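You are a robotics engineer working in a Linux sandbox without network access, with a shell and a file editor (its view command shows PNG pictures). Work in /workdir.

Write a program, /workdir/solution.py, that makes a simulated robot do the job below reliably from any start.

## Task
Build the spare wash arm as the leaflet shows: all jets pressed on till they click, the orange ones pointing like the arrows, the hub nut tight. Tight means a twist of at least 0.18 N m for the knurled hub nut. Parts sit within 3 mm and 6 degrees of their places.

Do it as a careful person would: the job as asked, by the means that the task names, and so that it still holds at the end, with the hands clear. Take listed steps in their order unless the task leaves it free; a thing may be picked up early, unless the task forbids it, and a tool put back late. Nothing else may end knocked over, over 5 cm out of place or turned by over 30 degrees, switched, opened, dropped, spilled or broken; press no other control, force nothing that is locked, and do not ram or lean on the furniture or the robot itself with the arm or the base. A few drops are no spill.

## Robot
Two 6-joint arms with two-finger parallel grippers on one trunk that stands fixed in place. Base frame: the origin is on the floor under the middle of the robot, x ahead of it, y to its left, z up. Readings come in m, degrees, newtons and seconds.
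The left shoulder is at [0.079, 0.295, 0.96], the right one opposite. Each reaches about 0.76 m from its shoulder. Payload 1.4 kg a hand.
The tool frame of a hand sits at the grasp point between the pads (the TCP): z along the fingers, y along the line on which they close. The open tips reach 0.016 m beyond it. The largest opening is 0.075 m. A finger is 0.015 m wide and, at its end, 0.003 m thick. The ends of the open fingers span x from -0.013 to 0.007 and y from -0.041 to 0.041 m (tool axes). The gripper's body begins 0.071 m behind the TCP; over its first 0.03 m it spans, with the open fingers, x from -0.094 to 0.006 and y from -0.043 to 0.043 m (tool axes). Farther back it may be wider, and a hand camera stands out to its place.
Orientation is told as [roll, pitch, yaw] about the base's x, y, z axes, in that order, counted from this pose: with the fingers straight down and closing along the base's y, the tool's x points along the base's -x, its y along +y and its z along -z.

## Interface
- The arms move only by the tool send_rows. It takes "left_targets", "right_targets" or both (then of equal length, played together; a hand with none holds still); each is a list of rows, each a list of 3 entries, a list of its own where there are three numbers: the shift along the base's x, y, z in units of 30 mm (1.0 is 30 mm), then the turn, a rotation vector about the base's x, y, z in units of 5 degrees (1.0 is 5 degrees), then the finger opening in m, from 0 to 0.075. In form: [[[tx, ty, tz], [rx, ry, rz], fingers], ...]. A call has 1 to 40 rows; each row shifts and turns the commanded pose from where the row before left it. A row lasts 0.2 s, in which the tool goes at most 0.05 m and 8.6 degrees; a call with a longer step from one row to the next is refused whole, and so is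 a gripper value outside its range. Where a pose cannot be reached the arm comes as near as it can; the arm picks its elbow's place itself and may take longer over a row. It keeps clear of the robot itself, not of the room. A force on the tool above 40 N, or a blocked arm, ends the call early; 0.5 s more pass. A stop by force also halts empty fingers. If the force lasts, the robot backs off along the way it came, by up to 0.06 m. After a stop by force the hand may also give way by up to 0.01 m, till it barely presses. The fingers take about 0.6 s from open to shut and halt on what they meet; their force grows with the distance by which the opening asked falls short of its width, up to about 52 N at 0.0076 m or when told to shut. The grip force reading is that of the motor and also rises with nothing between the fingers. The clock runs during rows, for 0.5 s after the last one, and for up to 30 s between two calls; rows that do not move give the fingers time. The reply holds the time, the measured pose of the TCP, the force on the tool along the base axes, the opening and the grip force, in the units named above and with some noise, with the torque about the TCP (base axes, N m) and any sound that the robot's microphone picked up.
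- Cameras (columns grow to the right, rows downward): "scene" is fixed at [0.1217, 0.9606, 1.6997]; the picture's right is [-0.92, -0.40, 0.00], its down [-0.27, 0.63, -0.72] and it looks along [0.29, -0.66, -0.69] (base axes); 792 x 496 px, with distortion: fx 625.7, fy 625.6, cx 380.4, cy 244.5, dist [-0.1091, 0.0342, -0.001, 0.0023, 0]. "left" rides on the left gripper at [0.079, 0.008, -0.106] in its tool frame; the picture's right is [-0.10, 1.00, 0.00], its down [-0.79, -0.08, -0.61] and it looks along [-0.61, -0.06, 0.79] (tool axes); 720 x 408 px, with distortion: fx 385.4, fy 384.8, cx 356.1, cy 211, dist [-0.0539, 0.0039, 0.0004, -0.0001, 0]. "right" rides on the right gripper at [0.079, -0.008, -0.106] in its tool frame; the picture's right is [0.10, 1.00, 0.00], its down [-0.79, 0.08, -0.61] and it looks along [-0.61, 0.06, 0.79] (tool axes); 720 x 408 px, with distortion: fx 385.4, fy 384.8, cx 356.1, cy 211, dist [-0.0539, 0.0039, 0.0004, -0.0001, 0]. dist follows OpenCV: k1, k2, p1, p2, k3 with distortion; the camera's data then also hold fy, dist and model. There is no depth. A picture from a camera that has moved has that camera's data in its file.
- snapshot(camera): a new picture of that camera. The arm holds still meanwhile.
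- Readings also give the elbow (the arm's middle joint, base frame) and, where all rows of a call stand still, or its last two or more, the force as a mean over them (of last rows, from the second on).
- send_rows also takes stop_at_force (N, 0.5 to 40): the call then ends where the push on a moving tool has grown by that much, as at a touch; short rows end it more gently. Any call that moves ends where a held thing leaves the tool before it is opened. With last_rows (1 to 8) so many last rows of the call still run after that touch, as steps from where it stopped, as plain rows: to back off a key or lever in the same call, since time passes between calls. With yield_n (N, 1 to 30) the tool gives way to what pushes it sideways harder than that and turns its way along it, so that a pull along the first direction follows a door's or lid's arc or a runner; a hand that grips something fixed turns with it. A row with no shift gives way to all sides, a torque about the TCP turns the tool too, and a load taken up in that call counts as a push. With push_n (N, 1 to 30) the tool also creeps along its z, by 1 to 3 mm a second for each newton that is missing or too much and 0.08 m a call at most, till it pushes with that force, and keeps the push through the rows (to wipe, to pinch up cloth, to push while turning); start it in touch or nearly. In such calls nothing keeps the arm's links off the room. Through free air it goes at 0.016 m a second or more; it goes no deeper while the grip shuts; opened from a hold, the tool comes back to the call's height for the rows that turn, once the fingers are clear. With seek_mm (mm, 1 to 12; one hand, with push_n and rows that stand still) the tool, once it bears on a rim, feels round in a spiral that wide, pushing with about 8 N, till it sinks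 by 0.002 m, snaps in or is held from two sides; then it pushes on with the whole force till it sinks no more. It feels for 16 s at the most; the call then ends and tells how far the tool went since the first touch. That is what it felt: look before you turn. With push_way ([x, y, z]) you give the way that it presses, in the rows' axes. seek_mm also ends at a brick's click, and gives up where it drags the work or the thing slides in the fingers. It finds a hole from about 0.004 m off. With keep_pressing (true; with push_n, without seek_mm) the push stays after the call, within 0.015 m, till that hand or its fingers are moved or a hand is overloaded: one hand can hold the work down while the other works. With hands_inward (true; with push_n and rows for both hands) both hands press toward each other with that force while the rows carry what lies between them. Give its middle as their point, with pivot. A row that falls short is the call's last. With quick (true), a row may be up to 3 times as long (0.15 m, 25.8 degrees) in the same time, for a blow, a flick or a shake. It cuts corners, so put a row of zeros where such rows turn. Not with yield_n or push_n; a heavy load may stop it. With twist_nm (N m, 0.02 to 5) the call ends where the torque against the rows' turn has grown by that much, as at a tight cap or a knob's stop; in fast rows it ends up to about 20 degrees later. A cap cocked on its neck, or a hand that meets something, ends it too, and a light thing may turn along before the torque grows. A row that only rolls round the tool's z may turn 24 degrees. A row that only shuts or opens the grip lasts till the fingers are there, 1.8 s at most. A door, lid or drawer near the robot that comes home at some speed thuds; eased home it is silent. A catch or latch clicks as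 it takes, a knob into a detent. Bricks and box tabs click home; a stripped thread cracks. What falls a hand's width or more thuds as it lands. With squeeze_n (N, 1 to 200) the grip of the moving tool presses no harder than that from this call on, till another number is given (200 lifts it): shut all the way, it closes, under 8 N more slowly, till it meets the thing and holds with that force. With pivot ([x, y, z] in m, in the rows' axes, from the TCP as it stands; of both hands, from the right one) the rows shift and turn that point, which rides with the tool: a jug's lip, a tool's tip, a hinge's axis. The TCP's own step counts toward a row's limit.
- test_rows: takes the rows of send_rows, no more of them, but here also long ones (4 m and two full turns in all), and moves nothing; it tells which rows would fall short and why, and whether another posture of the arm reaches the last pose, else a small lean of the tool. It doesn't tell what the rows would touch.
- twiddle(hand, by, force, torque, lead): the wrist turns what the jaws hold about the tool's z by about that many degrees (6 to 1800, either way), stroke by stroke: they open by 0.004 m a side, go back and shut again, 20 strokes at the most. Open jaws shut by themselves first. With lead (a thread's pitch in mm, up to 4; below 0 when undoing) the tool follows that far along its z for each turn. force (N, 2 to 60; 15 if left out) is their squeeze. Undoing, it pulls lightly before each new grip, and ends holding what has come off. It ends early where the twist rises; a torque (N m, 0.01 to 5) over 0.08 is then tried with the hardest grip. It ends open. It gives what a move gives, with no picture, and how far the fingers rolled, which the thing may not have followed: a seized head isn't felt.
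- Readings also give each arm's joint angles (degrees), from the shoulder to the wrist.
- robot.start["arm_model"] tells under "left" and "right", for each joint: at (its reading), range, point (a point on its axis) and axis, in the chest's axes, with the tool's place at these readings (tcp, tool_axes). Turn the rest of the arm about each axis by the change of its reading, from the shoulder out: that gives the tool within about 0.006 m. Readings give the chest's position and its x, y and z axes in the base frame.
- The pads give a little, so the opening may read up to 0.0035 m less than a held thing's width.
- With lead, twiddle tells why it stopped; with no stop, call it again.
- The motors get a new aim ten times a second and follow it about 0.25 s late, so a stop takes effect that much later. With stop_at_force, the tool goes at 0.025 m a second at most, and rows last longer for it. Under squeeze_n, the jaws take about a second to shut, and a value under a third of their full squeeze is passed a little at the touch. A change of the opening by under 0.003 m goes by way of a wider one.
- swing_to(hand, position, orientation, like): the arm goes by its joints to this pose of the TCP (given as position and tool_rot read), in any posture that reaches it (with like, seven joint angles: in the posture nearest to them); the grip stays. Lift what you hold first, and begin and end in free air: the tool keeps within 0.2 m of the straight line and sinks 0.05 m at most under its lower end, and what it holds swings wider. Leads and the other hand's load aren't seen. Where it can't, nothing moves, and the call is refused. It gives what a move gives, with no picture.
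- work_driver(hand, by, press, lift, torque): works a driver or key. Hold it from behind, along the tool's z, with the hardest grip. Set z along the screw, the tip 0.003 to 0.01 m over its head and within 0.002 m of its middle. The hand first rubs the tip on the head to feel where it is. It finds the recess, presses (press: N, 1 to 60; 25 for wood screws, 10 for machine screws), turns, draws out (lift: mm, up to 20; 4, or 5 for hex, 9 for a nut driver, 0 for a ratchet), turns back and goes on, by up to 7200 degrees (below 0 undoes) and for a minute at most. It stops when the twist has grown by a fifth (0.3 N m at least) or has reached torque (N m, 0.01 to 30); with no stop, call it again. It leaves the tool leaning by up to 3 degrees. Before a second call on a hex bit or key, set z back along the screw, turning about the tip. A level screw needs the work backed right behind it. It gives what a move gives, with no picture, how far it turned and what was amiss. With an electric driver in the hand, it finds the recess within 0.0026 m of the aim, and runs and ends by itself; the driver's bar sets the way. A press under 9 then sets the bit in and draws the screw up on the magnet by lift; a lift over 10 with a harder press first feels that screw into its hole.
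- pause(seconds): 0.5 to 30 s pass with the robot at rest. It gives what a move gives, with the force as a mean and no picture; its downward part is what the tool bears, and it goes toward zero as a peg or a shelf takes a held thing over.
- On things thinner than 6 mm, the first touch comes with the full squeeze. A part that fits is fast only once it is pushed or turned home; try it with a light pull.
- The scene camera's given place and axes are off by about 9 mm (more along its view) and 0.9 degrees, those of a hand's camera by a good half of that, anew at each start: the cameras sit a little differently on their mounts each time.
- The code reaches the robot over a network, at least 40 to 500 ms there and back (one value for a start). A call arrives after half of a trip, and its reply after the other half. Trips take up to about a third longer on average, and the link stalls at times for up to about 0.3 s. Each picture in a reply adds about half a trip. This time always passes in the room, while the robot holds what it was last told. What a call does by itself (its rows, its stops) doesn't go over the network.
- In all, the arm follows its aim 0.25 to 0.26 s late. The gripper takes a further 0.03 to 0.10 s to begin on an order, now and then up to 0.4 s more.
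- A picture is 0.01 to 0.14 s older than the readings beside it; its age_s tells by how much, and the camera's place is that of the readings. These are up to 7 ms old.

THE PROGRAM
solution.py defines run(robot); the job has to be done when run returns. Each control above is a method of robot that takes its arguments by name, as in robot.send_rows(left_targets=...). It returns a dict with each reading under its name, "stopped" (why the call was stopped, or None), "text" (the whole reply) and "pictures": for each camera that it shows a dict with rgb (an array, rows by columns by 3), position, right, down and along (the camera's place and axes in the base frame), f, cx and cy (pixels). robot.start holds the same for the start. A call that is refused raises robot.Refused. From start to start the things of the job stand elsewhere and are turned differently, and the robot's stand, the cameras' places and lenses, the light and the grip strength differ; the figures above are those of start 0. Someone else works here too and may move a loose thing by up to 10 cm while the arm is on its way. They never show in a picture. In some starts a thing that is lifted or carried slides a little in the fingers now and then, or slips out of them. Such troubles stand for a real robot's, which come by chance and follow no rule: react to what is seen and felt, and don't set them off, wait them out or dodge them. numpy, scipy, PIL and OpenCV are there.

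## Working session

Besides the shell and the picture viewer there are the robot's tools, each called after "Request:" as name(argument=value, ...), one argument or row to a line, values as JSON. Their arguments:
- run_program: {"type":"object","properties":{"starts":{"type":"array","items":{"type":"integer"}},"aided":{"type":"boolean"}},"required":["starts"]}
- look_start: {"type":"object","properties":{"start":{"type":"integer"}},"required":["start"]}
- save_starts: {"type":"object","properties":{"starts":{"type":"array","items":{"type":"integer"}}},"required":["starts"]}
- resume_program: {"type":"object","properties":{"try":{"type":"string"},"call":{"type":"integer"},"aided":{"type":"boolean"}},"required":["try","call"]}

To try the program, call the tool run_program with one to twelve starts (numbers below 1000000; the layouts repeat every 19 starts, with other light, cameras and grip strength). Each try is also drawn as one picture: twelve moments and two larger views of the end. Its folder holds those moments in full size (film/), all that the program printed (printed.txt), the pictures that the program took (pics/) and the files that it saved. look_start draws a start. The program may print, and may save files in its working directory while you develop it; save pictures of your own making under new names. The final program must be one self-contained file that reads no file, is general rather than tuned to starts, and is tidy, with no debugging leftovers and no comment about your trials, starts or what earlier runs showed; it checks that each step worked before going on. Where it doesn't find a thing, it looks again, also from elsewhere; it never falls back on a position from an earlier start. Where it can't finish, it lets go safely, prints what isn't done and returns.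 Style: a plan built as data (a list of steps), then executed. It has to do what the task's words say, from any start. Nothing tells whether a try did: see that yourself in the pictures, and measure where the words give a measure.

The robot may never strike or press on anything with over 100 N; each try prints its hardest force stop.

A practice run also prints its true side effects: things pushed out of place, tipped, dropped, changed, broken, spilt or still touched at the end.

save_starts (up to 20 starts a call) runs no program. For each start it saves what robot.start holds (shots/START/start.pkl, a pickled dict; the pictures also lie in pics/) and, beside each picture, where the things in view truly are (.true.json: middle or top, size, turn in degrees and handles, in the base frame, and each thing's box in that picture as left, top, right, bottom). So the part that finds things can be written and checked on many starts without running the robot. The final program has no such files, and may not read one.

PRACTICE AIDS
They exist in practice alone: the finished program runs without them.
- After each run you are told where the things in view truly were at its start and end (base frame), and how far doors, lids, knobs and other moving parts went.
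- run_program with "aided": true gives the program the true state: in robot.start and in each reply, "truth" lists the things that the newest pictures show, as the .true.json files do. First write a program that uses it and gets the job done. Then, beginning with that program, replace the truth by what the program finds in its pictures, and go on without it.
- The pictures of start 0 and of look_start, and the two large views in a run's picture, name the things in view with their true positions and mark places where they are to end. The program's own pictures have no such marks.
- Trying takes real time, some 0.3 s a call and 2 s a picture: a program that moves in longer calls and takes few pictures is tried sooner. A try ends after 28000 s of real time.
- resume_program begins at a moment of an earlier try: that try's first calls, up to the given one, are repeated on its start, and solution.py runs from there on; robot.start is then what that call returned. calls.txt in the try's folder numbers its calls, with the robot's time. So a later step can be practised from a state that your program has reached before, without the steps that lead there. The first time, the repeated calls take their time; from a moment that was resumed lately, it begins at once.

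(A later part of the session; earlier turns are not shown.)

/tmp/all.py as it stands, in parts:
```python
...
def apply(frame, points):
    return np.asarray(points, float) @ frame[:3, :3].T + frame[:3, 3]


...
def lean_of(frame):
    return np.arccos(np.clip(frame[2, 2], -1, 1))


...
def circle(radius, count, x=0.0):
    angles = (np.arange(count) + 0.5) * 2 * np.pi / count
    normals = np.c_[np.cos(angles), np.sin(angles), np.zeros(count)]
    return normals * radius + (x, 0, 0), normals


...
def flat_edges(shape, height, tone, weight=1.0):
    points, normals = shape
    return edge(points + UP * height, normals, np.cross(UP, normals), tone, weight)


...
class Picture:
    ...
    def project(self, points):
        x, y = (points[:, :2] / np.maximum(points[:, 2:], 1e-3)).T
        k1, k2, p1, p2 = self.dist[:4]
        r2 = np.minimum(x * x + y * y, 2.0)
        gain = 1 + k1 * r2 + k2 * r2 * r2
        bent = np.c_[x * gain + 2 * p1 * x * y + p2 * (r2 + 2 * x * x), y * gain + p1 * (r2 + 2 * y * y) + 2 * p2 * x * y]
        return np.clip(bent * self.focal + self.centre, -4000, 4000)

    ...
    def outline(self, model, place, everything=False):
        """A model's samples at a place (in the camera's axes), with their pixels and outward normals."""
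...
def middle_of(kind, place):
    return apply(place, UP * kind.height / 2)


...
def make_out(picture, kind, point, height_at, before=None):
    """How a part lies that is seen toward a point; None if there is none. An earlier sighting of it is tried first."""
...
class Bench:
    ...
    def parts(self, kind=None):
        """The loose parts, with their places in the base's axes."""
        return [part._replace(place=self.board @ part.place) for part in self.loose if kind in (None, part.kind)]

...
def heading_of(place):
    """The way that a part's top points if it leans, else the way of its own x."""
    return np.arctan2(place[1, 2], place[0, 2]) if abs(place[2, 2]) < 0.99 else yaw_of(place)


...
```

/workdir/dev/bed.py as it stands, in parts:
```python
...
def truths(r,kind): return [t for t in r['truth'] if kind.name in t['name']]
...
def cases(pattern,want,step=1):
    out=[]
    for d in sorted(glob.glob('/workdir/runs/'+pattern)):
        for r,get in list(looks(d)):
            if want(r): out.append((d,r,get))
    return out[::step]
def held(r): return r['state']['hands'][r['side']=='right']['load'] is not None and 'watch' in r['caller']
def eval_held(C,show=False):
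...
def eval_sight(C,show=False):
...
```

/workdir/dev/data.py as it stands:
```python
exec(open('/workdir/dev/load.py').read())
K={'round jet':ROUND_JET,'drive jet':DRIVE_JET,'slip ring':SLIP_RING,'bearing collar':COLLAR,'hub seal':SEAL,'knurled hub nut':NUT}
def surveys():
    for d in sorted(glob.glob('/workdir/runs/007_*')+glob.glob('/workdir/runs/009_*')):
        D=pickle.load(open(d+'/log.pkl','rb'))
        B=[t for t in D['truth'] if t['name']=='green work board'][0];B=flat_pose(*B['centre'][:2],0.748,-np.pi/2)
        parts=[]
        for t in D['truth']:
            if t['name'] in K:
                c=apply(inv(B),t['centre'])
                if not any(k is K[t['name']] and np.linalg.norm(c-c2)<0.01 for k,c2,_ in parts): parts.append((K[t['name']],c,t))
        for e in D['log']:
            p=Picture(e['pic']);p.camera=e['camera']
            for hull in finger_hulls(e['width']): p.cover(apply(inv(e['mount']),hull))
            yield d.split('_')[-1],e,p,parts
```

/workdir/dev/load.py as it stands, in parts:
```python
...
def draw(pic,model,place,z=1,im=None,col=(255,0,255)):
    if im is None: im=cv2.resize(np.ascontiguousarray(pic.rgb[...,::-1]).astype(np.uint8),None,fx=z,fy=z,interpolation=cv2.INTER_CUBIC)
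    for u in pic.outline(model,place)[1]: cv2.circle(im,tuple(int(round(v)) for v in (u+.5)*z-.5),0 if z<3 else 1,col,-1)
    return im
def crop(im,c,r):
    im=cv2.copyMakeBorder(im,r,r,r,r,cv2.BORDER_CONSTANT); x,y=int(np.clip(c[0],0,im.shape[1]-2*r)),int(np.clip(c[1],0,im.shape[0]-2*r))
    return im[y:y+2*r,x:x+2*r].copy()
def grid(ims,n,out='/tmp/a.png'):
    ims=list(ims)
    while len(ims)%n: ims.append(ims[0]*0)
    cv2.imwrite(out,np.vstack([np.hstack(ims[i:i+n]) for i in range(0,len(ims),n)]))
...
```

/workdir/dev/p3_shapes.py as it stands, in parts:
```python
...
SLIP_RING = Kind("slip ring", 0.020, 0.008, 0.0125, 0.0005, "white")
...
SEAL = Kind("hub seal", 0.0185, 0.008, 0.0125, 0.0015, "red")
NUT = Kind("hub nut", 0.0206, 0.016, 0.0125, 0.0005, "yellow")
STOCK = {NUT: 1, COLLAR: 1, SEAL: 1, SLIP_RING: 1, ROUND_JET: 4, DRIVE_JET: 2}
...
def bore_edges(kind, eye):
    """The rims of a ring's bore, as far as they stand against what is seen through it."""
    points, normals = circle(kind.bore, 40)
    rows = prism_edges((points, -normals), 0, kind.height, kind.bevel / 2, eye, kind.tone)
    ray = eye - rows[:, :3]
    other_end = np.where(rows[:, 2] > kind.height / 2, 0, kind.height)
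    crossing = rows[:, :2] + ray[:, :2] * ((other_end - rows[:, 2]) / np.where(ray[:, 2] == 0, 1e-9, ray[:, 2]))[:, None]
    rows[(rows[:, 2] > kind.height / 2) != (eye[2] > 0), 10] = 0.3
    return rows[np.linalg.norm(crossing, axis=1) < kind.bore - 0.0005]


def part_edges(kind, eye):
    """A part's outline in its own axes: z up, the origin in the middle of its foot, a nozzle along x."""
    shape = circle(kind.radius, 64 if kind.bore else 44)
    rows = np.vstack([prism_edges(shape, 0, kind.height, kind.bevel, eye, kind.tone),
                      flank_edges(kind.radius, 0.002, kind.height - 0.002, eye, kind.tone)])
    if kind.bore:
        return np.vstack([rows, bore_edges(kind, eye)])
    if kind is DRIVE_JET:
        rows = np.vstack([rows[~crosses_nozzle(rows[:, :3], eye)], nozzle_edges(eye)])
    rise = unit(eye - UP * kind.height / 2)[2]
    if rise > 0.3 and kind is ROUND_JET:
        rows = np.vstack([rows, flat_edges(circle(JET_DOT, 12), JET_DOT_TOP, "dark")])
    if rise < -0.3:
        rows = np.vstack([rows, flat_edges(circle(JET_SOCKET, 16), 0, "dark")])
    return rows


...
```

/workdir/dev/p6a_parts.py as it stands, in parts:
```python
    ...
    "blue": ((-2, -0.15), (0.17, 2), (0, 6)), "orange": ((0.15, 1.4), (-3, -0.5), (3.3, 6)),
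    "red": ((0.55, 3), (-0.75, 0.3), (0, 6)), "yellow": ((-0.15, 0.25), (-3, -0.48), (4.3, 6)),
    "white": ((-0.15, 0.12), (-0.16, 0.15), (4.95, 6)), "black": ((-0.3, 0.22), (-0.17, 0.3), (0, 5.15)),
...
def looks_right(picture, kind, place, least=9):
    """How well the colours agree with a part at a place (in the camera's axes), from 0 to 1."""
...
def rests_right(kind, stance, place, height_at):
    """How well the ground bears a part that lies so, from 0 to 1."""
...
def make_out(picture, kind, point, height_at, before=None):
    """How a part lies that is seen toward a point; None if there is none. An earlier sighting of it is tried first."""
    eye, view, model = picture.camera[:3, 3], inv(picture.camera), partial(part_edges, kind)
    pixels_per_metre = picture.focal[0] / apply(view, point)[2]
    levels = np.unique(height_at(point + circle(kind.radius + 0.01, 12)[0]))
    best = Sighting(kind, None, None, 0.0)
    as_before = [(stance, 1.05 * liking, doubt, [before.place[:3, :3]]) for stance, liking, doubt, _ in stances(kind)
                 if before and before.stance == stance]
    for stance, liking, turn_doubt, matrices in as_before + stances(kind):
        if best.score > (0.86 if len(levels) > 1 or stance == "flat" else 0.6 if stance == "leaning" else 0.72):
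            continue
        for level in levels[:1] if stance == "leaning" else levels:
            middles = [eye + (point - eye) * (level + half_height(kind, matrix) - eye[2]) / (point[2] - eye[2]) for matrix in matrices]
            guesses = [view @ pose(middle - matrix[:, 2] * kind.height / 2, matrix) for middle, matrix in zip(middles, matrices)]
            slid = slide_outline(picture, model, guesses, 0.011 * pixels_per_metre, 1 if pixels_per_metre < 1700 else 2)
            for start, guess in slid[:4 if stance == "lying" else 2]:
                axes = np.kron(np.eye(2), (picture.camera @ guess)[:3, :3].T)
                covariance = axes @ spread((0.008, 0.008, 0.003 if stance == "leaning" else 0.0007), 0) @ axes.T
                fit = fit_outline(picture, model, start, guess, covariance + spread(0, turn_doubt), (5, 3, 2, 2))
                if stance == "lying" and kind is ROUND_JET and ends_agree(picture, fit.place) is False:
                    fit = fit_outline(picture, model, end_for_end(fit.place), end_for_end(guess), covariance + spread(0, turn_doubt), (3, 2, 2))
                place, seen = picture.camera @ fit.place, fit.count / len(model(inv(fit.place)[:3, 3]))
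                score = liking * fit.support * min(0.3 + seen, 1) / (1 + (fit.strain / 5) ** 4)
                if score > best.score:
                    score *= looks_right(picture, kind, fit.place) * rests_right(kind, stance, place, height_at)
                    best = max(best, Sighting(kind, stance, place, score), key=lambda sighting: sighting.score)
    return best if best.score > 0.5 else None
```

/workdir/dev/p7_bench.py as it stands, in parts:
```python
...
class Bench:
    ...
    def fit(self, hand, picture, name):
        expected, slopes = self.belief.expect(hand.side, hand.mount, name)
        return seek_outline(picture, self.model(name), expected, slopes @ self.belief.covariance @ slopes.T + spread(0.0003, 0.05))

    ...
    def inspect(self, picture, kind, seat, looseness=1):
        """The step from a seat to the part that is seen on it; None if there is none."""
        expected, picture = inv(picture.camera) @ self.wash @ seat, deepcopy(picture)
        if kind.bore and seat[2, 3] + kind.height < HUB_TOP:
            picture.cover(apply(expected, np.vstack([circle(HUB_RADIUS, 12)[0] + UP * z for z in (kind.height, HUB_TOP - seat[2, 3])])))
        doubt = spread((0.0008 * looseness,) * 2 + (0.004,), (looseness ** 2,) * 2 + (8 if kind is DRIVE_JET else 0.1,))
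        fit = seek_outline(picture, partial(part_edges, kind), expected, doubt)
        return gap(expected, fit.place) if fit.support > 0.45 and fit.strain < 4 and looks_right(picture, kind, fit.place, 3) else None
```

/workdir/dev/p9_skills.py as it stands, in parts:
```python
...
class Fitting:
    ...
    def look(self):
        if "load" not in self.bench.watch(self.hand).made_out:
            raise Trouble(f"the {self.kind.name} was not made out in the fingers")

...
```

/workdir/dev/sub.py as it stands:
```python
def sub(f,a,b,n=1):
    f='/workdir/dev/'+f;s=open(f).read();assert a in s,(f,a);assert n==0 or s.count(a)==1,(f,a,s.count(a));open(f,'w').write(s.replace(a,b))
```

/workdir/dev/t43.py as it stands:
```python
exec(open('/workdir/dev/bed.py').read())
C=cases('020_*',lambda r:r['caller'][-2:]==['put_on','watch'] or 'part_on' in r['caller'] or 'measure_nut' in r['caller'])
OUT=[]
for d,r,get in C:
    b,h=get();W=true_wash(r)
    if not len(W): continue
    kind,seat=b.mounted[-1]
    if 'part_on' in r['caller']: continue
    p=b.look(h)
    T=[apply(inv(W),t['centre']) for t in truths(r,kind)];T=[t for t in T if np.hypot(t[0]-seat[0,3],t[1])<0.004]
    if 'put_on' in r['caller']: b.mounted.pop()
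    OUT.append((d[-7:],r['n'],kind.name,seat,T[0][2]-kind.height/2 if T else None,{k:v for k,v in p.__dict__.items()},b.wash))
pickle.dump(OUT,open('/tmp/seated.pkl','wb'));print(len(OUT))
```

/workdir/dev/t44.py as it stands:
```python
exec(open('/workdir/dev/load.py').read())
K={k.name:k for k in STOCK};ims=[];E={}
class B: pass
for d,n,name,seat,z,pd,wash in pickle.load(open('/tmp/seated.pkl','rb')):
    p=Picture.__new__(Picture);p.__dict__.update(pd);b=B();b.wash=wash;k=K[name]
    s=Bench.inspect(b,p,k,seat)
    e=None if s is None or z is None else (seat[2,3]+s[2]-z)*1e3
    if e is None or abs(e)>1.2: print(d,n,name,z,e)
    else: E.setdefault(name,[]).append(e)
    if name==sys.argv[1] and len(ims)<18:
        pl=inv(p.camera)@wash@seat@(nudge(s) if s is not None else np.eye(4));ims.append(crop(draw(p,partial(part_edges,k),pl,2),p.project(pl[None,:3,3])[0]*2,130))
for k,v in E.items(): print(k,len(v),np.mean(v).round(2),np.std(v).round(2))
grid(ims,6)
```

View /tmp/a.png

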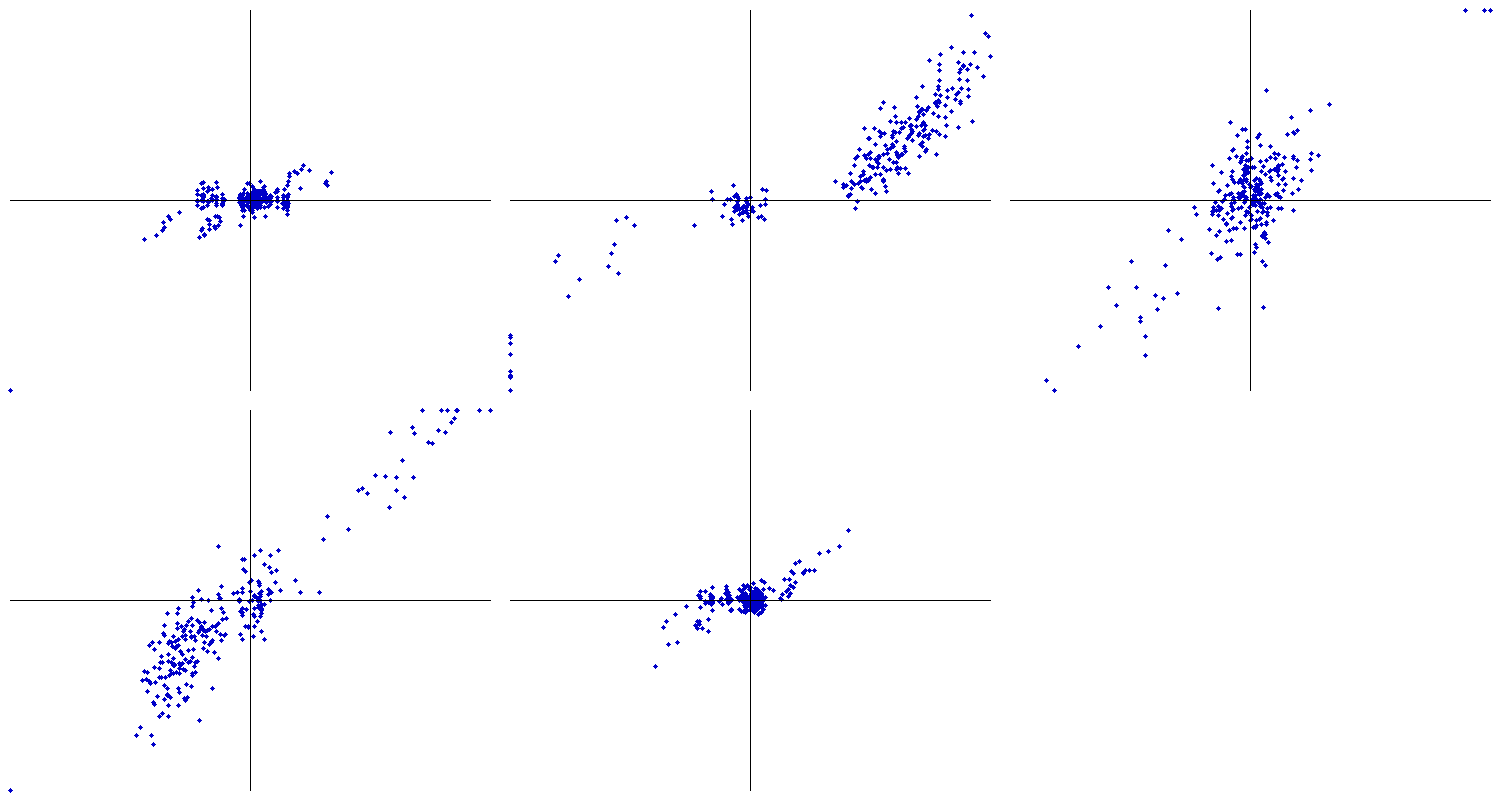

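```bash
cd /workdir/dev; python - <<'E'
from sub import sub
sub('t43.py',"""    kind,seat=b.mounted[-1]
    if 'part_on' in r['caller']: continue
""","""    if 'part_on' in r['caller']: continue
    kind,seat=b.mounted[-1]
""")
E
time python t43.py; python t44.py "slip ring"
```

```text
179
start19 192 drive jet None None
start19 219 drive jet None None
start19 341 bearing collar 0.024000000000000028 -1.7585643565304065
start19 391 hub nut 0.053000000000000054 1.362794138266274
start19 405 hub nut 0.05100000000000005 None
start19 409 hub nut 0.05100000000000005 1.5540063589778024
start19 418 hub nut 0.05000000000000005 None
start19 422 hub nut 0.05000000000000005 None
start19 426 hub nut 0.05000000000000005 None
start19 430 hub nut 0.05000000000000005 None
start19 434 hub nut 0.05000000000000005 None
start19 438 hub nut 0.05000000000000005 1.417192012619986
start19 449 hub nut 0.04900000000000005 None
start19 461 hub nut 0.04700000000000005 None
start20 282 drive jet None None
start20 328 drive jet None None
start20 529 hub nut 0.053000000000000054 1.437402352696751
start20 531 hub nut 0.053000000000000054 None
start20 535 hub nut 0.053000000000000054 None
start20 539 hub nut 0.053000000000000054 None
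start20 543 hub nut 0.053000000000000054 None
start20 547 hub nut 0.053000000000000054 None
start20 551 hub nut 0.053000000000000054 None
start20 555 hub nut 0.053000000000000054 None
start20 559 hub nut 0.053000000000000054 None
start21 208 drive jet None None
start21 250 drive jet None None
start21 406 hub nut 0.05299999999999994 1.3150830558226607
start21 408 hub nut 0.05299999999999994 None
start21 412 hub nut 0.05299999999999994 None
start21 416 hub nut 0.05299999999999994 None
start21 420 hub nut 0.05299999999999994 None
start21 424 hub nut 0.05299999999999994 None
start21 428 hub nut 0.05299999999999994 None
start21 432 hub nut 0.05299999999999994 None
start21 436 hub nut 0.05299999999999994 None
start26 329 slip ring 0.016000000000000018 5.570442512795991
start26 505 hub nut 0.053000000000000054 None
start26 509 hub nut 0.053000000000000054 None
start26 513 hub nut 0.053000000000000054 None
start26 517 hub nut 0.053000000000000054 None
start26 521 hub nut 0.053000000000000054 None
start26 525 hub nut 0.053000000000000054 None
start26 529 hub nut 0.053000000000000054 None
start26 533 hub nut 0.053000000000000054 None
start27 293 drive jet None None
start27 434 hub nut 0.053000000000000054 None
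start27 438 hub nut 0.053000000000000054 None
start27 442 hub nut 0.053000000000000054 None
start27 446 hub nut 0.053000000000000054 None
start27 450 hub nut 0.053000000000000054 None
start27 454 hub nut 0.053000000000000054 None
start27 458 hub nut 0.053000000000000054 None
start27 462 hub nut 0.053000000000000054 None
start29 209 drive jet None None
start29 235 drive jet None None
start29 341 bearing collar 0.024000000000000028 -1.5974874766542524
start32 91 round jet 0.01600000000000002 -1.2708428895891397
start32 195 drive jet None None
start32 239 drive jet None None
start32 325 bearing collar 0.024000000000000028 -1.9333378795753364
start33 223 drive jet None None
start33 268 drive jet None None
start33 402 hub nut 0.05299999999999994 None
start33 406 hub nut 0.05299999999999994 None
start33 410 hub nut 0.05299999999999994 None
start33 414 hub nut 0.05299999999999994 None
start33 418 hub nut 0.05299999999999994 None
start33 422 hub nut 0.05299999999999994 None
start33 426 hub nut 0.05299999999999994 None
start33 430 hub nut 0.05299999999999994 None
start34 51 round jet 0.01600000000000002 -1.4269051479888704
start34 174 drive jet None None
start34 201 drive jet None None
start34 250 slip ring 0.016000000000000018 4.630636268291088
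start34 270 slip ring 0.016000000000000018 4.625748146262414
start34 290 slip ring 0.016000000000000018 4.8190415763082575
start34 312 slip ring 0.016000000000000018 5.024919304623243
start34 330 slip ring 0.016000000000000018 4.870365474240839
start34 384 slip ring 0.016000000000000018 5.797308545747181
start36 204 drive jet None None
start36 245 drive jet None None
start36 342 bearing collar 0.024000000000000028 -1.571611082778951
_start4 210 drive jet None None
_start4 246 drive jet None None
_start4 365 bearing collar 0.024000000000000028 -1.6566573948074703
start54 272 drive jet None None
start54 315 drive jet None None
start54 444 bearing collar 0.024000000000000028 -1.5657204475407749
round jet 46 -0.54 0.23
slip ring 11 0.05 0.29
hub seal 11 0.56 0.24
hub nut 14 0.82 0.25
bearing collar 5 -0.8 0.25
drive jet 3 -0.01 0.11
real	3m8.086s
user	2m42.251s
sys	0m10.717s
```

View /tmp/a.png

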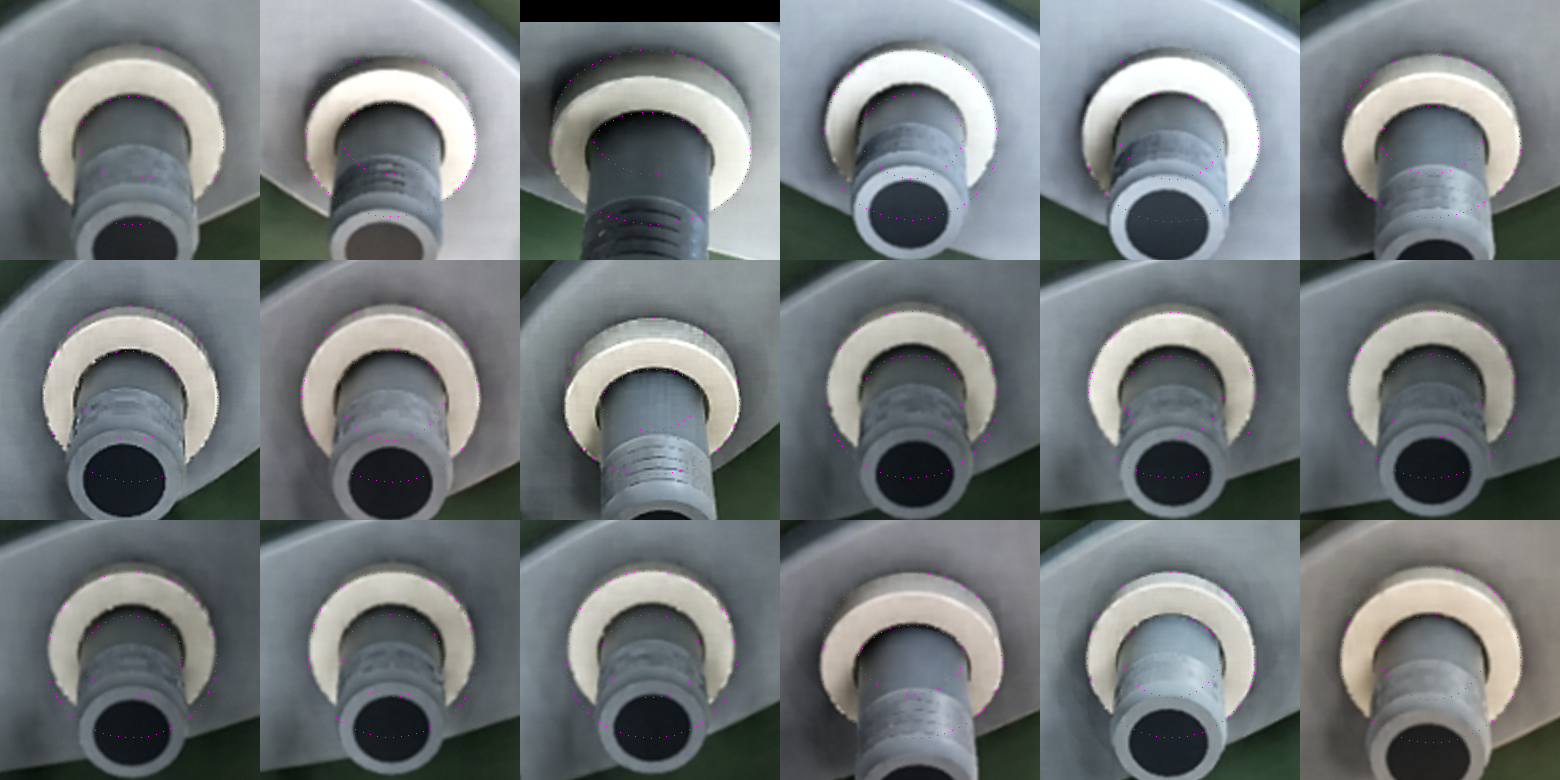

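```bash
cd /workdir/dev; python - <<'E'
from sub import sub
sub('p3_shapes.py','''    if kind.bore:
        return np.vstack([rows, bore_edges(kind, eye)])
''','''    if kind is SLIP_RING:
        return with_bright_face(kind, np.vstack([rows, bore_edges(kind, eye)]))
    if kind.bore:
        return np.vstack([rows, bore_edges(kind, eye)])
''')
sub('p3_shapes.py','''def part_edges(kind, eye):''','''def with_bright_face(kind, rows):
    """A pale ring's walls lie in shade, so the rims of its face count for more than the rest of its outline."""
    points, normals = circle(kind.bore + 0.0002, 40)
    rims = [flat_edges(shape, kind.height, kind.tone) for shape in (circle(kind.radius - 0.0002, 64), (points, -normals))]
    rows[:, 10] *= 0.4
    return np.vstack([rows[rows[:, 2] < kind.height - 0.001]] + rims)


def part_edges(kind, eye):''')
sub('p6a_parts.py','''"red": ((0.55, 3), (-0.75, 0.3), (0, 6)), "yellow": ((-0.15, 0.25), (-3, -0.48), (4.3, 6)),''','''"red": ((0.4, 3), (-0.75, 0.3), (0, 6)), "yellow": ((-0.15, 0.42), (-3, -0.4), (3.8, 6)),''')
sub('p7_bench.py','''        return gap(expected, fit.place) if fit.support > 0.45 and fit.strain < 4 and looks_right(picture, kind, fit.place, 3) else None
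''','''        enough = 0.45 if looks_right(picture, kind, fit.place, 3) else 0.75
        return gap(expected, fit.place) if fit.support > enough and fit.strain < 4 else None
''')
sub('p6a_parts.py','''score *= looks_right(picture, kind, fit.place) * rests_right(kind, stance, place, height_at)''','''score *= max(looks_right(picture, kind, fit.place), 0.65 if before else 0) * rests_right(kind, stance, place, height_at)''')
E
python t44.py "hub nut" | grep -v "drive jet None"
```

```text
start19 341 bearing collar 0.024000000000000028 -1.7585643565304065
start19 391 hub nut 0.053000000000000054 1.362794138266274
start19 405 hub nut 0.05100000000000005 1.3828672263391657
start19 409 hub nut 0.05100000000000005 1.5540063589778024
start19 426 hub nut 0.05000000000000005 1.2433605263243304
start19 430 hub nut 0.05000000000000005 1.389773182656831
start19 434 hub nut 0.05000000000000005 1.317442533282323
start19 438 hub nut 0.05000000000000005 1.417192012619986
start20 529 hub nut 0.053000000000000054 1.437402352696751
start20 531 hub nut 0.053000000000000054 1.4883653955186786
start20 539 hub nut 0.053000000000000054 1.2843027644692668
start20 543 hub nut 0.053000000000000054 1.2199851114331333
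start20 547 hub nut 0.053000000000000054 1.2410588696376705
start20 551 hub nut 0.053000000000000054 1.260643154889593
start20 555 hub nut 0.053000000000000054 1.2194707993848501
start20 559 hub nut 0.053000000000000054 1.262697341066446
start21 406 hub nut 0.05299999999999994 1.3150830558226607
start21 408 hub nut 0.05299999999999994 1.251941600440634
start26 329 slip ring 0.016000000000000018 1.4716618788096874
start26 415 slip ring 0.016000000000000018 1.672808454138735
start27 434 hub nut 0.053000000000000054 1.3999195926059498
start27 438 hub nut 0.053000000000000054 1.3593770568220283
start27 442 hub nut 0.053000000000000054 1.3000170345737332
start27 446 hub nut 0.053000000000000054 1.5868820226615372
start27 454 hub nut 0.053000000000000054 1.2603233845850519
start27 462 hub nut 0.053000000000000054 1.4334838723035621
start29 341 bearing collar 0.024000000000000028 -1.5974874766542524
start32 91 round jet 0.01600000000000002 -1.2708428895891397
start32 301 slip ring 0.016000000000000018 1.274922006918821
start32 325 bearing collar 0.024000000000000028 -1.9333378795753364
start33 402 hub nut 0.05299999999999994 1.43212255765153
start33 406 hub nut 0.05299999999999994 1.324310294044992
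start33 410 hub nut 0.05299999999999994 1.4253948751205696
start33 414 hub nut 0.05299999999999994 1.47120505898303
start33 418 hub nut 0.05299999999999994 1.2566802032249051
start33 422 hub nut 0.05299999999999994 1.423133693750453
start33 426 hub nut 0.05299999999999994 1.4662518976710643
start33 430 hub nut 0.05299999999999994 1.3262301253635784
start34 51 round jet 0.01600000000000002 -1.4269051479888704
start36 342 bearing collar 0.024000000000000028 -1.571611082778951
_start4 365 bearing collar 0.024000000000000028 -1.6566573948074703
start54 398 slip ring 0.016000000000000018 1.3454772704966749
start54 444 bearing collar 0.024000000000000028 -1.5657204475407749
round jet 46 -0.54 0.23
slip ring 14 0.72 0.29
hub seal 11 0.56 0.24
hub nut 36 0.88 0.23
bearing collar 5 -0.8 0.25
drive jet 3 -0.01 0.11
```

View /tmp/a.png

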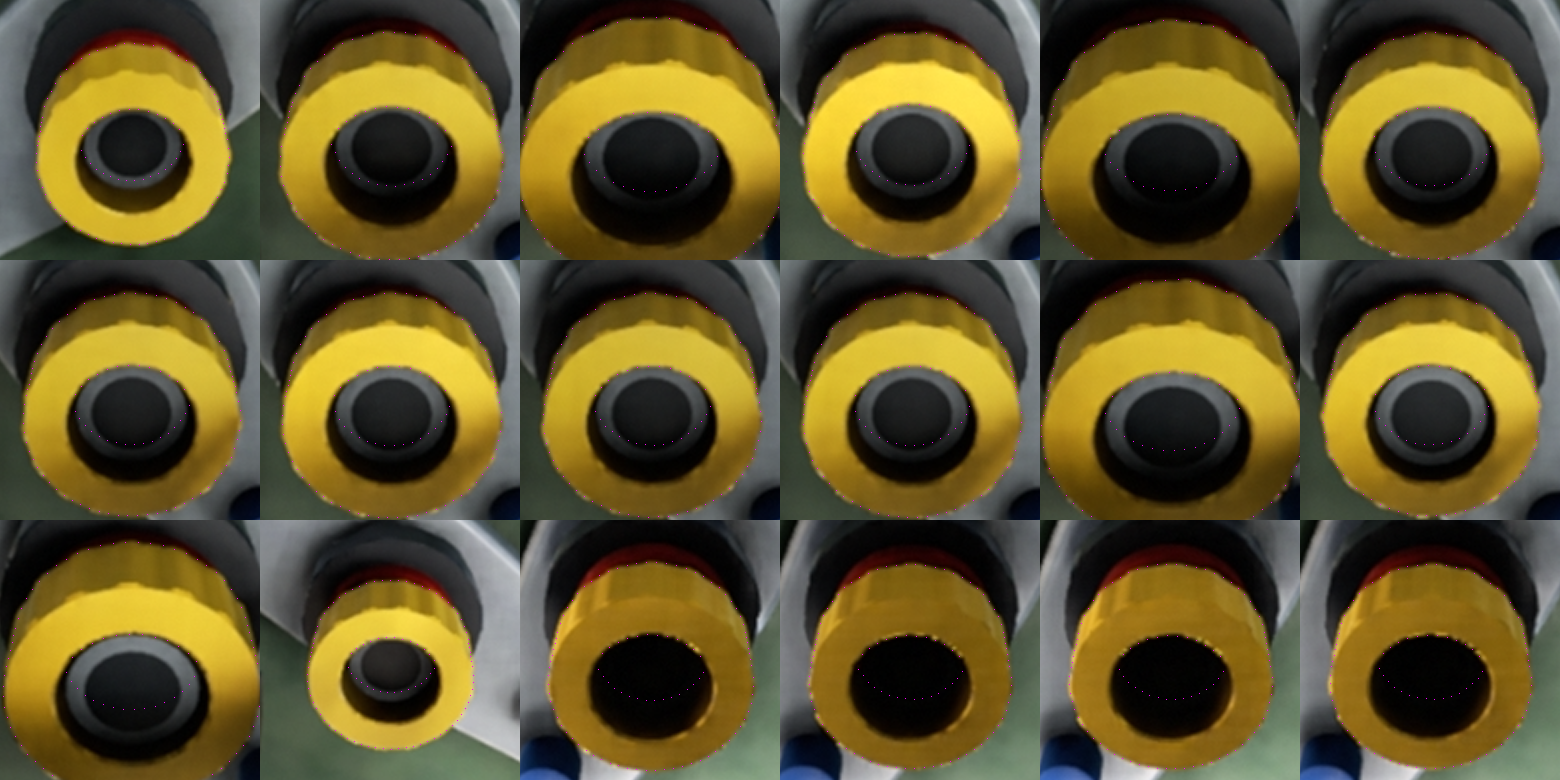

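```bash
cd /workdir/dev; python - <<'E'
from sub import sub
sub('p3_shapes.py','circle(kind.bore + 0.0002, 40)','circle(kind.bore, 40)')
sub('p3_shapes.py','circle(kind.radius - 0.0002, 64)','circle(kind.radius, 64)')
sub('p3_shapes.py','"hub nut", 0.0206','"hub nut", 0.0208')
E
python t44.py "hub nut" | grep -v "drive jet None" | tail -12
cat > t45.py <<'E'
exec(open('/workdir/dev/bed.py').read())
def kind_held(r):
    l=r['state']['hands'][r['side']=='right']['load'];return l and l[1][0][1]
eval_held(cases('020_*',lambda r:held(r) and kind_held(r) in('slip ring','hub nut'),2),True)
E
cat > t46.py <<'E'
exec(open('/workdir/dev/bed.py').read())
def late(r): return len(r['state']['bench']['mounted']) in(6,9)
eval_sight(cases('020_*',lambda r:'aim_again' in r['caller'] and late(r)),True)
E
(python t45.py > /tmp/o1 2>&1 &  python t46.py >/tmp/o2 2>&1; wait); cat /tmp/o1 /tmp/o2
```

```text
start32 91 round jet 0.01600000000000002 -1.2708428895891397
start32 325 bearing collar 0.024000000000000028 -1.9333378795753364
start34 51 round jet 0.01600000000000002 -1.4284225953899097
start36 342 bearing collar 0.024000000000000028 -1.571611082778951
_start4 365 bearing collar 0.024000000000000028 -1.6586490084926353
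start54 444 bearing collar 0.024000000000000028 -1.5657204475407749
round jet 46 -0.55 0.23
slip ring 18 -0.22 0.3
hub seal 11 0.56 0.23
hub nut 67 0.14 0.28
bearing collar 5 -0.8 0.25
drive jet 3 -0.01 0.11
slip ring       30 mean [ 0.5  -0.03 -0.6  -0.24  0.    1.  ] sd [0.53 0.46 0.44 0.49 0.  ] max [1.69 0.98 1.92 0.97 0.  ]
hub nut         13 mean [ 0.35 -0.07 -0.23 -0.08  0.    1.  ] sd [0.33 0.4  0.5  0.78 0.  ] max [0.81 0.84 1.51 1.74 0.  ]
   _start19 250 slip ring leaning [ 0.4  -4.24 -1.24 -1.22  0.    0.89] 17
   _start19 252 slip ring leaning [ 0.66 -3.97 -1.75 -1.47  0.    0.86] 17
   _start29 410 hub nut leaning [ 3.9   1.39 -1.16  9.41  0.    0.77] 18
   _start29 429 hub nut leaning [ 2.11 -0.42 -2.03 10.15  0.    0.76] 18
   _start29 448 hub nut leaning [ 7.73  0.06  2.27 -0.82  0.    0.83] 18
   _start29 450 hub nut leaning [ 2.2   0.27 -1.17  5.07  0.    0.69] 18
   _start29 467 hub nut leaning [ 2.78  0.83 -1.82  9.37  0.    0.78] 18
  none _start29 486 hub nut
   _start32 360 hub nut leaning [ 2.81  1.43 -2.21  4.27  0.    0.84] 18
   _start32 377 hub nut leaning [ 2.34  1.74 -1.35  2.15  0.    0.68] 18
   _start32 394 hub nut leaning [ 3.75  2.33 -2.23  9.58  0.    0.71] 18
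   _start32 411 hub nut leaning [ 2.97  2.11 -1.8   5.27  0.    0.73] 18
   _start32 428 hub nut leaning [ 2.94  1.84 -1.79  5.92  0.    0.71] 18
   _start32 445 hub nut leaning [ 2.31  1.82 -1.51  3.71  0.    0.73] 18
   _start32 462 hub nut leaning [ 3.56  2.2  -2.13  9.29  0.    0.76] 18
   _start32 479 hub nut leaning [ 2.53  1.86 -1.23  3.65  0.    0.71] 18
hub seal        8 mean [ 0.28  0.34 -0.15  0.04  0.    0.83] sd [0.54 0.33 0.27 0.02 0.   0.01] max [1.22 0.99 0.63 0.07 0.  ]
slip ring       38 mean [-0.27  0.06  0.13 -0.02  0.    0.91] sd [0.73 1.08 0.6  0.41 0.   0.07] max [1.68 4.24 1.75 1.47 0.  ]
hub nut         71 mean [ 0.97  0.28 -0.28  1.25  0.    0.85] sd [1.36 0.81 0.83 2.77 0.   0.1 ] max [ 7.73  2.33  2.27 10.15  0.  ]
bearing collar  4 mean [ 0.65 -0.09 -0.43  0.03  0.    0.81] sd [0.73 0.6  0.08 0.02 0.   0.05] max [1.52 0.89 0.5  0.05 0.  ]
```

```bash
cd /workdir/dev; cat > t47.py <<'E'
exec(open('/workdir/dev/bed.py').read())
ims=[]
for d,ns in (('29',(410,448,450,486)),('32',(360,377,394)),('19',(250,))):
  for _,r,get in cases('020_start'+d,lambda r:r['n'] in ns):
    b,h=get();p=b.look(h);k=NUT if d!='19' else SLIP_RING;q=b.parts(k)[0];s=make_out(p,k,middle_of(k,q.place),b.height_at,q) or q
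    pl=inv(p.camera)@s.place;im=draw(p,partial(part_edges,k),pl,3);draw(p,board_edges,inv(p.camera)@b.board,3,im,(0,255,255));ims.append(crop(im,p.project(pl[None,:3,3])[0]*3,190))
    print(d,r['n'],s.score,np.degrees(lean_of(s.place)),np.degrees(heading_of(s.place)),np.degrees(lean_of(q.place)),np.degrees(heading_of(q.place)),apply(inv(b.board),middle_of(k,s.place))*1e3,truths(r,k))
grid(ims,4)
E
python t47.py
```

```text
29 410 0.7707330171713207 27.40944178698111 -96.45518934869864 21.422686040196805 -94.41431502138416 [ 283.04 -149.22    4.84] [{'name': 'knurled hub nut', 'centre': [0.382, -0.237, 0.754], 'size': [0.042, 0.042, 0.016], 'yaw': -1.0, 'tilt': 18, 'foot_top_z': [0.74, 0.768]}]
29 448 0.8263775828720249 17.18129294829 -92.091162508806 21.059831996083417 -93.70040101210857 [ 279.28 -147.51    8.27] [{'name': 'knurled hub nut', 'centre': [0.382, -0.237, 0.754], 'size': [0.042, 0.042, 0.016], 'yaw': -1.0, 'tilt': 18, 'foot_top_z': [0.74, 0.768]}]
29 450 0.6928510703630777 23.06536784209872 -87.3123880163173 28.71670357043243 -98.53495559432865 [ 284.79 -148.15    4.83] [{'name': 'knurled hub nut', 'centre': [0.382, -0.237, 0.754], 'size': [0.042, 0.042, 0.016], 'yaw': -1.0, 'tilt': 18, 'foot_top_z': [0.74, 0.768]}]
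29 486 0.8618701300085091 21.591872899274918 -93.93105244981588 21.591872899274918 -93.93105244981588 [ 287.75 -147.51    7.66] [{'name': 'knurled hub nut', 'centre': [0.382, -0.237, 0.754], 'size': [0.042, 0.042, 0.016], 'yaw': -1.0, 'tilt': 18, 'foot_top_z': [0.74, 0.768]}]
32 360 0.8370340949081209 22.27084230042766 -113.82865806905644 17.54529930991597 -112.48073526065284 [ 276.85 -173.18    3.79] [{'name': 'knurled hub nut', 'centre': [0.307, -0.23, 0.754], 'size': [0.042, 0.042, 0.016], 'yaw': -14.0, 'tilt': 18, 'foot_top_z': [0.738, 0.77]}]
32 377 0.6803111952127806 20.153764807551653 -110.75865187998377 19.078049986807336 -109.4357616175049 [ 277.2  -173.81    4.65] [{'name': 'knurled hub nut', 'centre': [0.307, -0.23, 0.754], 'size': [0.042, 0.042, 0.016], 'yaw': -14.0, 'tilt': 18, 'foot_top_z': [0.738, 0.77]}]
32 394 0.7128016850903333 27.584672639569522 -105.32388861237122 18.609646240489607 -111.85865483689422 [ 275.63 -173.67    3.77] [{'name': 'knurled hub nut', 'centre': [0.307, -0.23, 0.754], 'size': [0.042, 0.042, 0.016], 'yaw': -14.0, 'tilt': 18, 'foot_top_z': [0.738, 0.77]}]
19 250 0.8905569587618233 15.829266997355013 87.62119869225543 17.056213376553835 88.94245816689313 [-289.33   21.24    0.87] [{'name': 'slip ring', 'centre': [0.548, 0.339, 0.75], 'size': [0.04, 0.04, 0.008], 'yaw': 109.0, 'tilt': 17, 'foot_top_z': [0.738, 0.761]}]
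```

View /tmp/a.png

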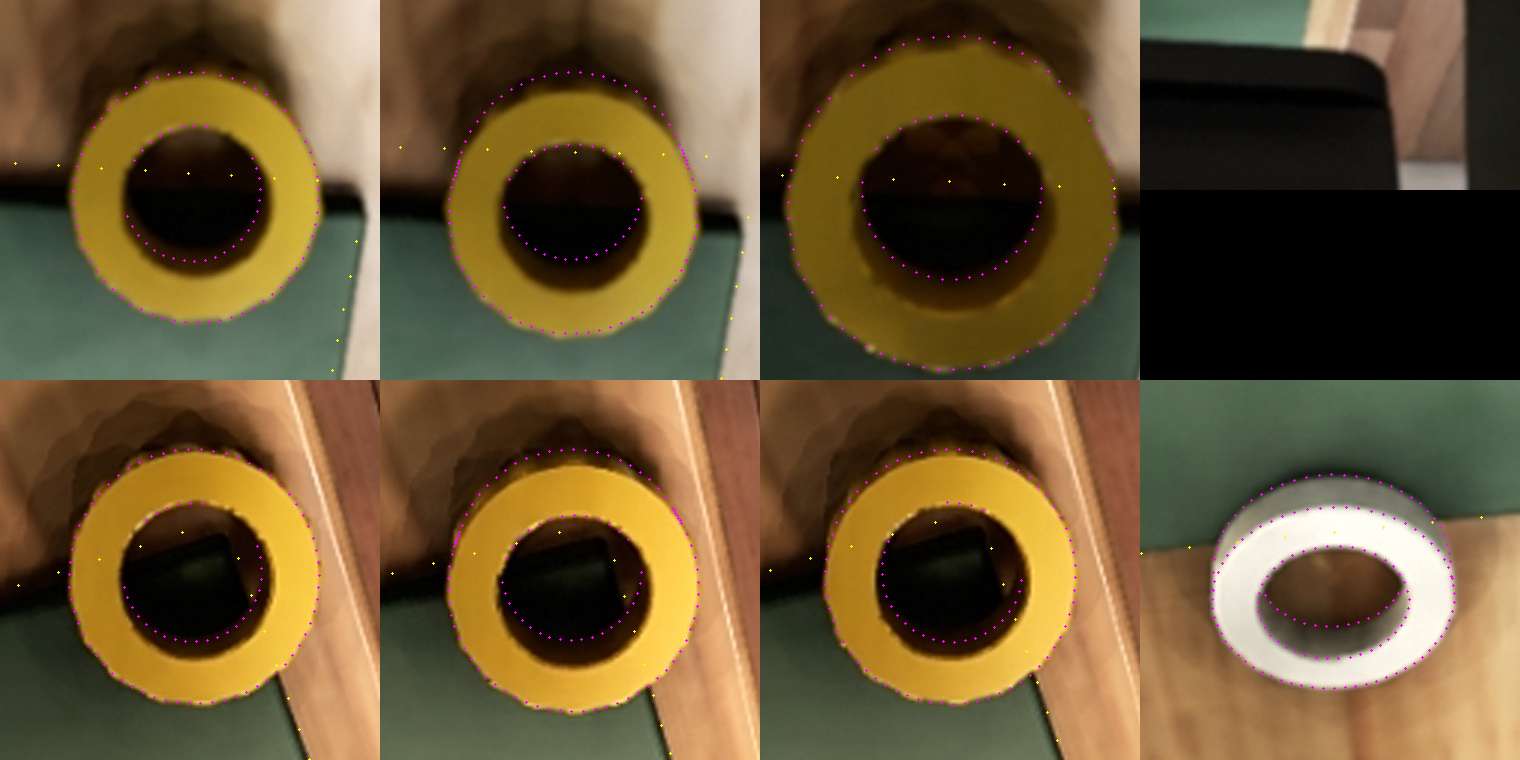

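```bash
cd /workdir/dev; python - <<'E'
from sub import sub
sub('p3_shapes.py','''    if kind is SLIP_RING:
        return with_bright_face(kind, np.vstack([rows, bore_edges(kind, eye)]))
    if kind.bore:
        return np.vstack([rows, bore_edges(kind, eye)])
''','''    if kind.bore:
        rows = np.vstack([rows, bore_edges(kind, eye)])
        return with_bright_face(kind, rows) if kind in (SLIP_RING, NUT) else rows
''')
sub('p3_shapes.py','''    rims = [flat_edges(shape, kind.height, kind.tone) for shape in (circle(kind.radius, 64), (points, -normals))]
    rows[:, 10] *= 0.4
''','''    rims = [flat_edges(shape, kind.height, kind.tone) for shape in (circle(kind.radius, 64), (points, -normals))]
    rows[:, 10] *= 0.5
''')
E
python t44.py "hub nut" | grep -v "drive jet None" | tail -12
(python t45.py > /tmp/o1 2>&1 &  python t46.py >/tmp/o2 2>&1; wait); cat /tmp/o1 /tmp/o2; cat t21.py
```

```text
start32 91 round jet 0.01600000000000002 -1.2650076252868556
start32 325 bearing collar 0.024000000000000028 -1.9333378795753364
start34 51 round jet 0.01600000000000002 -1.4111994692912675
start36 342 bearing collar 0.024000000000000028 -1.571611082778951
_start4 365 bearing collar 0.024000000000000028 -1.6487010440610628
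start54 444 bearing collar 0.024000000000000028 -1.5740025301070881
round jet 46 -0.54 0.23
slip ring 18 -0.24 0.31
hub seal 11 0.57 0.25
hub nut 67 -0.49 0.3
bearing collar 5 -0.8 0.24
drive jet 3 -0.0 0.12
slip ring       30 mean [ 0.52 -0.03 -0.62 -0.24  0.    1.  ] sd [0.53 0.46 0.44 0.5  0.  ] max [1.67 0.98 1.93 0.95 0.  ]
hub nut         13 mean [ 0.39 -0.04 -0.57 -0.09  0.    1.  ] sd [0.43 0.41 0.59 0.69 0.  ] max [1.58 0.86 1.85 1.29 0.  ]
   _start19 250 slip ring leaning [ 0.42 -4.25 -1.26 -1.25  0.    0.89] 17
   _start19 252 slip ring leaning [ 0.7  -3.99 -1.81 -1.5   0.    0.85] 17
   _start29 372 hub nut leaning [ 3.49  0.75 -3.36  7.31  0.    0.81] 18
   _start29 410 hub nut leaning [ 2.93  1.56 -1.13  3.36  0.    0.81] 18
   _start29 448 hub nut leaning [9.74 0.11 0.72 7.56 0.   0.79] 18
   _start29 467 hub nut leaning [ 2.12  0.88 -2.06  3.58  0.    0.82] 18
  none _start29 486 hub nut
   _start29 503 hub nut leaning [ 3.37  0.14 -2.98  7.73  0.    0.82] 18
   _start32 360 hub nut leaning [ 2.85  1.41 -2.24  3.95  0.    0.89] 18
   _start32 394 hub nut leaning [ 2.36  1.89 -1.43  1.46  0.    0.83] 18
   _start32 411 hub nut leaning [ 2.39  1.87 -1.47  2.14  0.    0.83] 18
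   _start32 428 hub nut leaning [ 2.27  1.97 -1.5   1.99  0.    0.85] 18
   _start32 445 hub nut leaning [ 2.2   1.75 -1.62  1.12  0.    0.83] 18
   _start32 462 hub nut leaning [ 2.17  1.83 -1.46  1.13  0.    0.84] 18
   _start32 479 hub nut leaning [ 2.56  2.07 -1.41  2.15  0.    0.83] 18
hub seal        8 mean [ 0.28  0.34 -0.15  0.04  0.    0.83] sd [0.54 0.33 0.27 0.02 0.   0.01] max [1.22 0.99 0.63 0.07 0.  ]
slip ring       38 mean [-0.25  0.06  0.11 -0.01  0.    0.9 ] sd [0.73 1.09 0.6  0.41 0.   0.07] max [1.68 4.25 1.81 1.5  0.  ]
hub nut         71 mean [ 0.92  0.25 -0.51  0.83  0.    0.79] sd [1.44 0.8  0.79 1.75 0.   0.05] max [9.74 2.07 3.36 7.73 0.  ]
bearing collar  4 mean [ 0.65 -0.09 -0.43  0.03  0.    0.81] sd [0.73 0.6  0.08 0.02 0.   0.05] max [1.52 0.89 0.5  0.05 0.  ]
exec(open('/workdir/dev/data.py').read())
class FB(Bench):
    board=wash=None
    def __init__(s): s.mounted=[];s.loose=[]
import itertools
for name,g in itertools.groupby(surveys(),key=lambda a:a[0]):
    if len(sys.argv)>1 and name not in sys.argv[1:]: continue
    b=FB();t0=time.time()
    for _,e,p,parts in g:
        b.board,b.wash=e['board'],e['wash'];b.take_stock(p)
    out=[];used=set()
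    for s in b.loose:
        c=middle_of(s.kind,s.place)+(s.place[:3,0]*0.0055 if s.kind is DRIVE_JET else 0)
        d,i=min((np.linalg.norm(c-c2),i) for i,(k,c2,t) in enumerate(parts) if k is s.kind);t=parts[i][2];used.add(i)
        want='flat' if t['tilt']<5 else 'leaning' if t['tilt']<60 else 'lying'
        if d>0.004 or want!=s.stance: out.append(f'{s.kind.name} {want}>{s.stance} {s.score:.2f} d{d*1e3:.0f}')
    print(name,len(b.loose),round(time.time()-t0,1),out,[(parts[i][0].name,parts[i][1].round(2)) for i in range(len(parts)) if i not in used])
```

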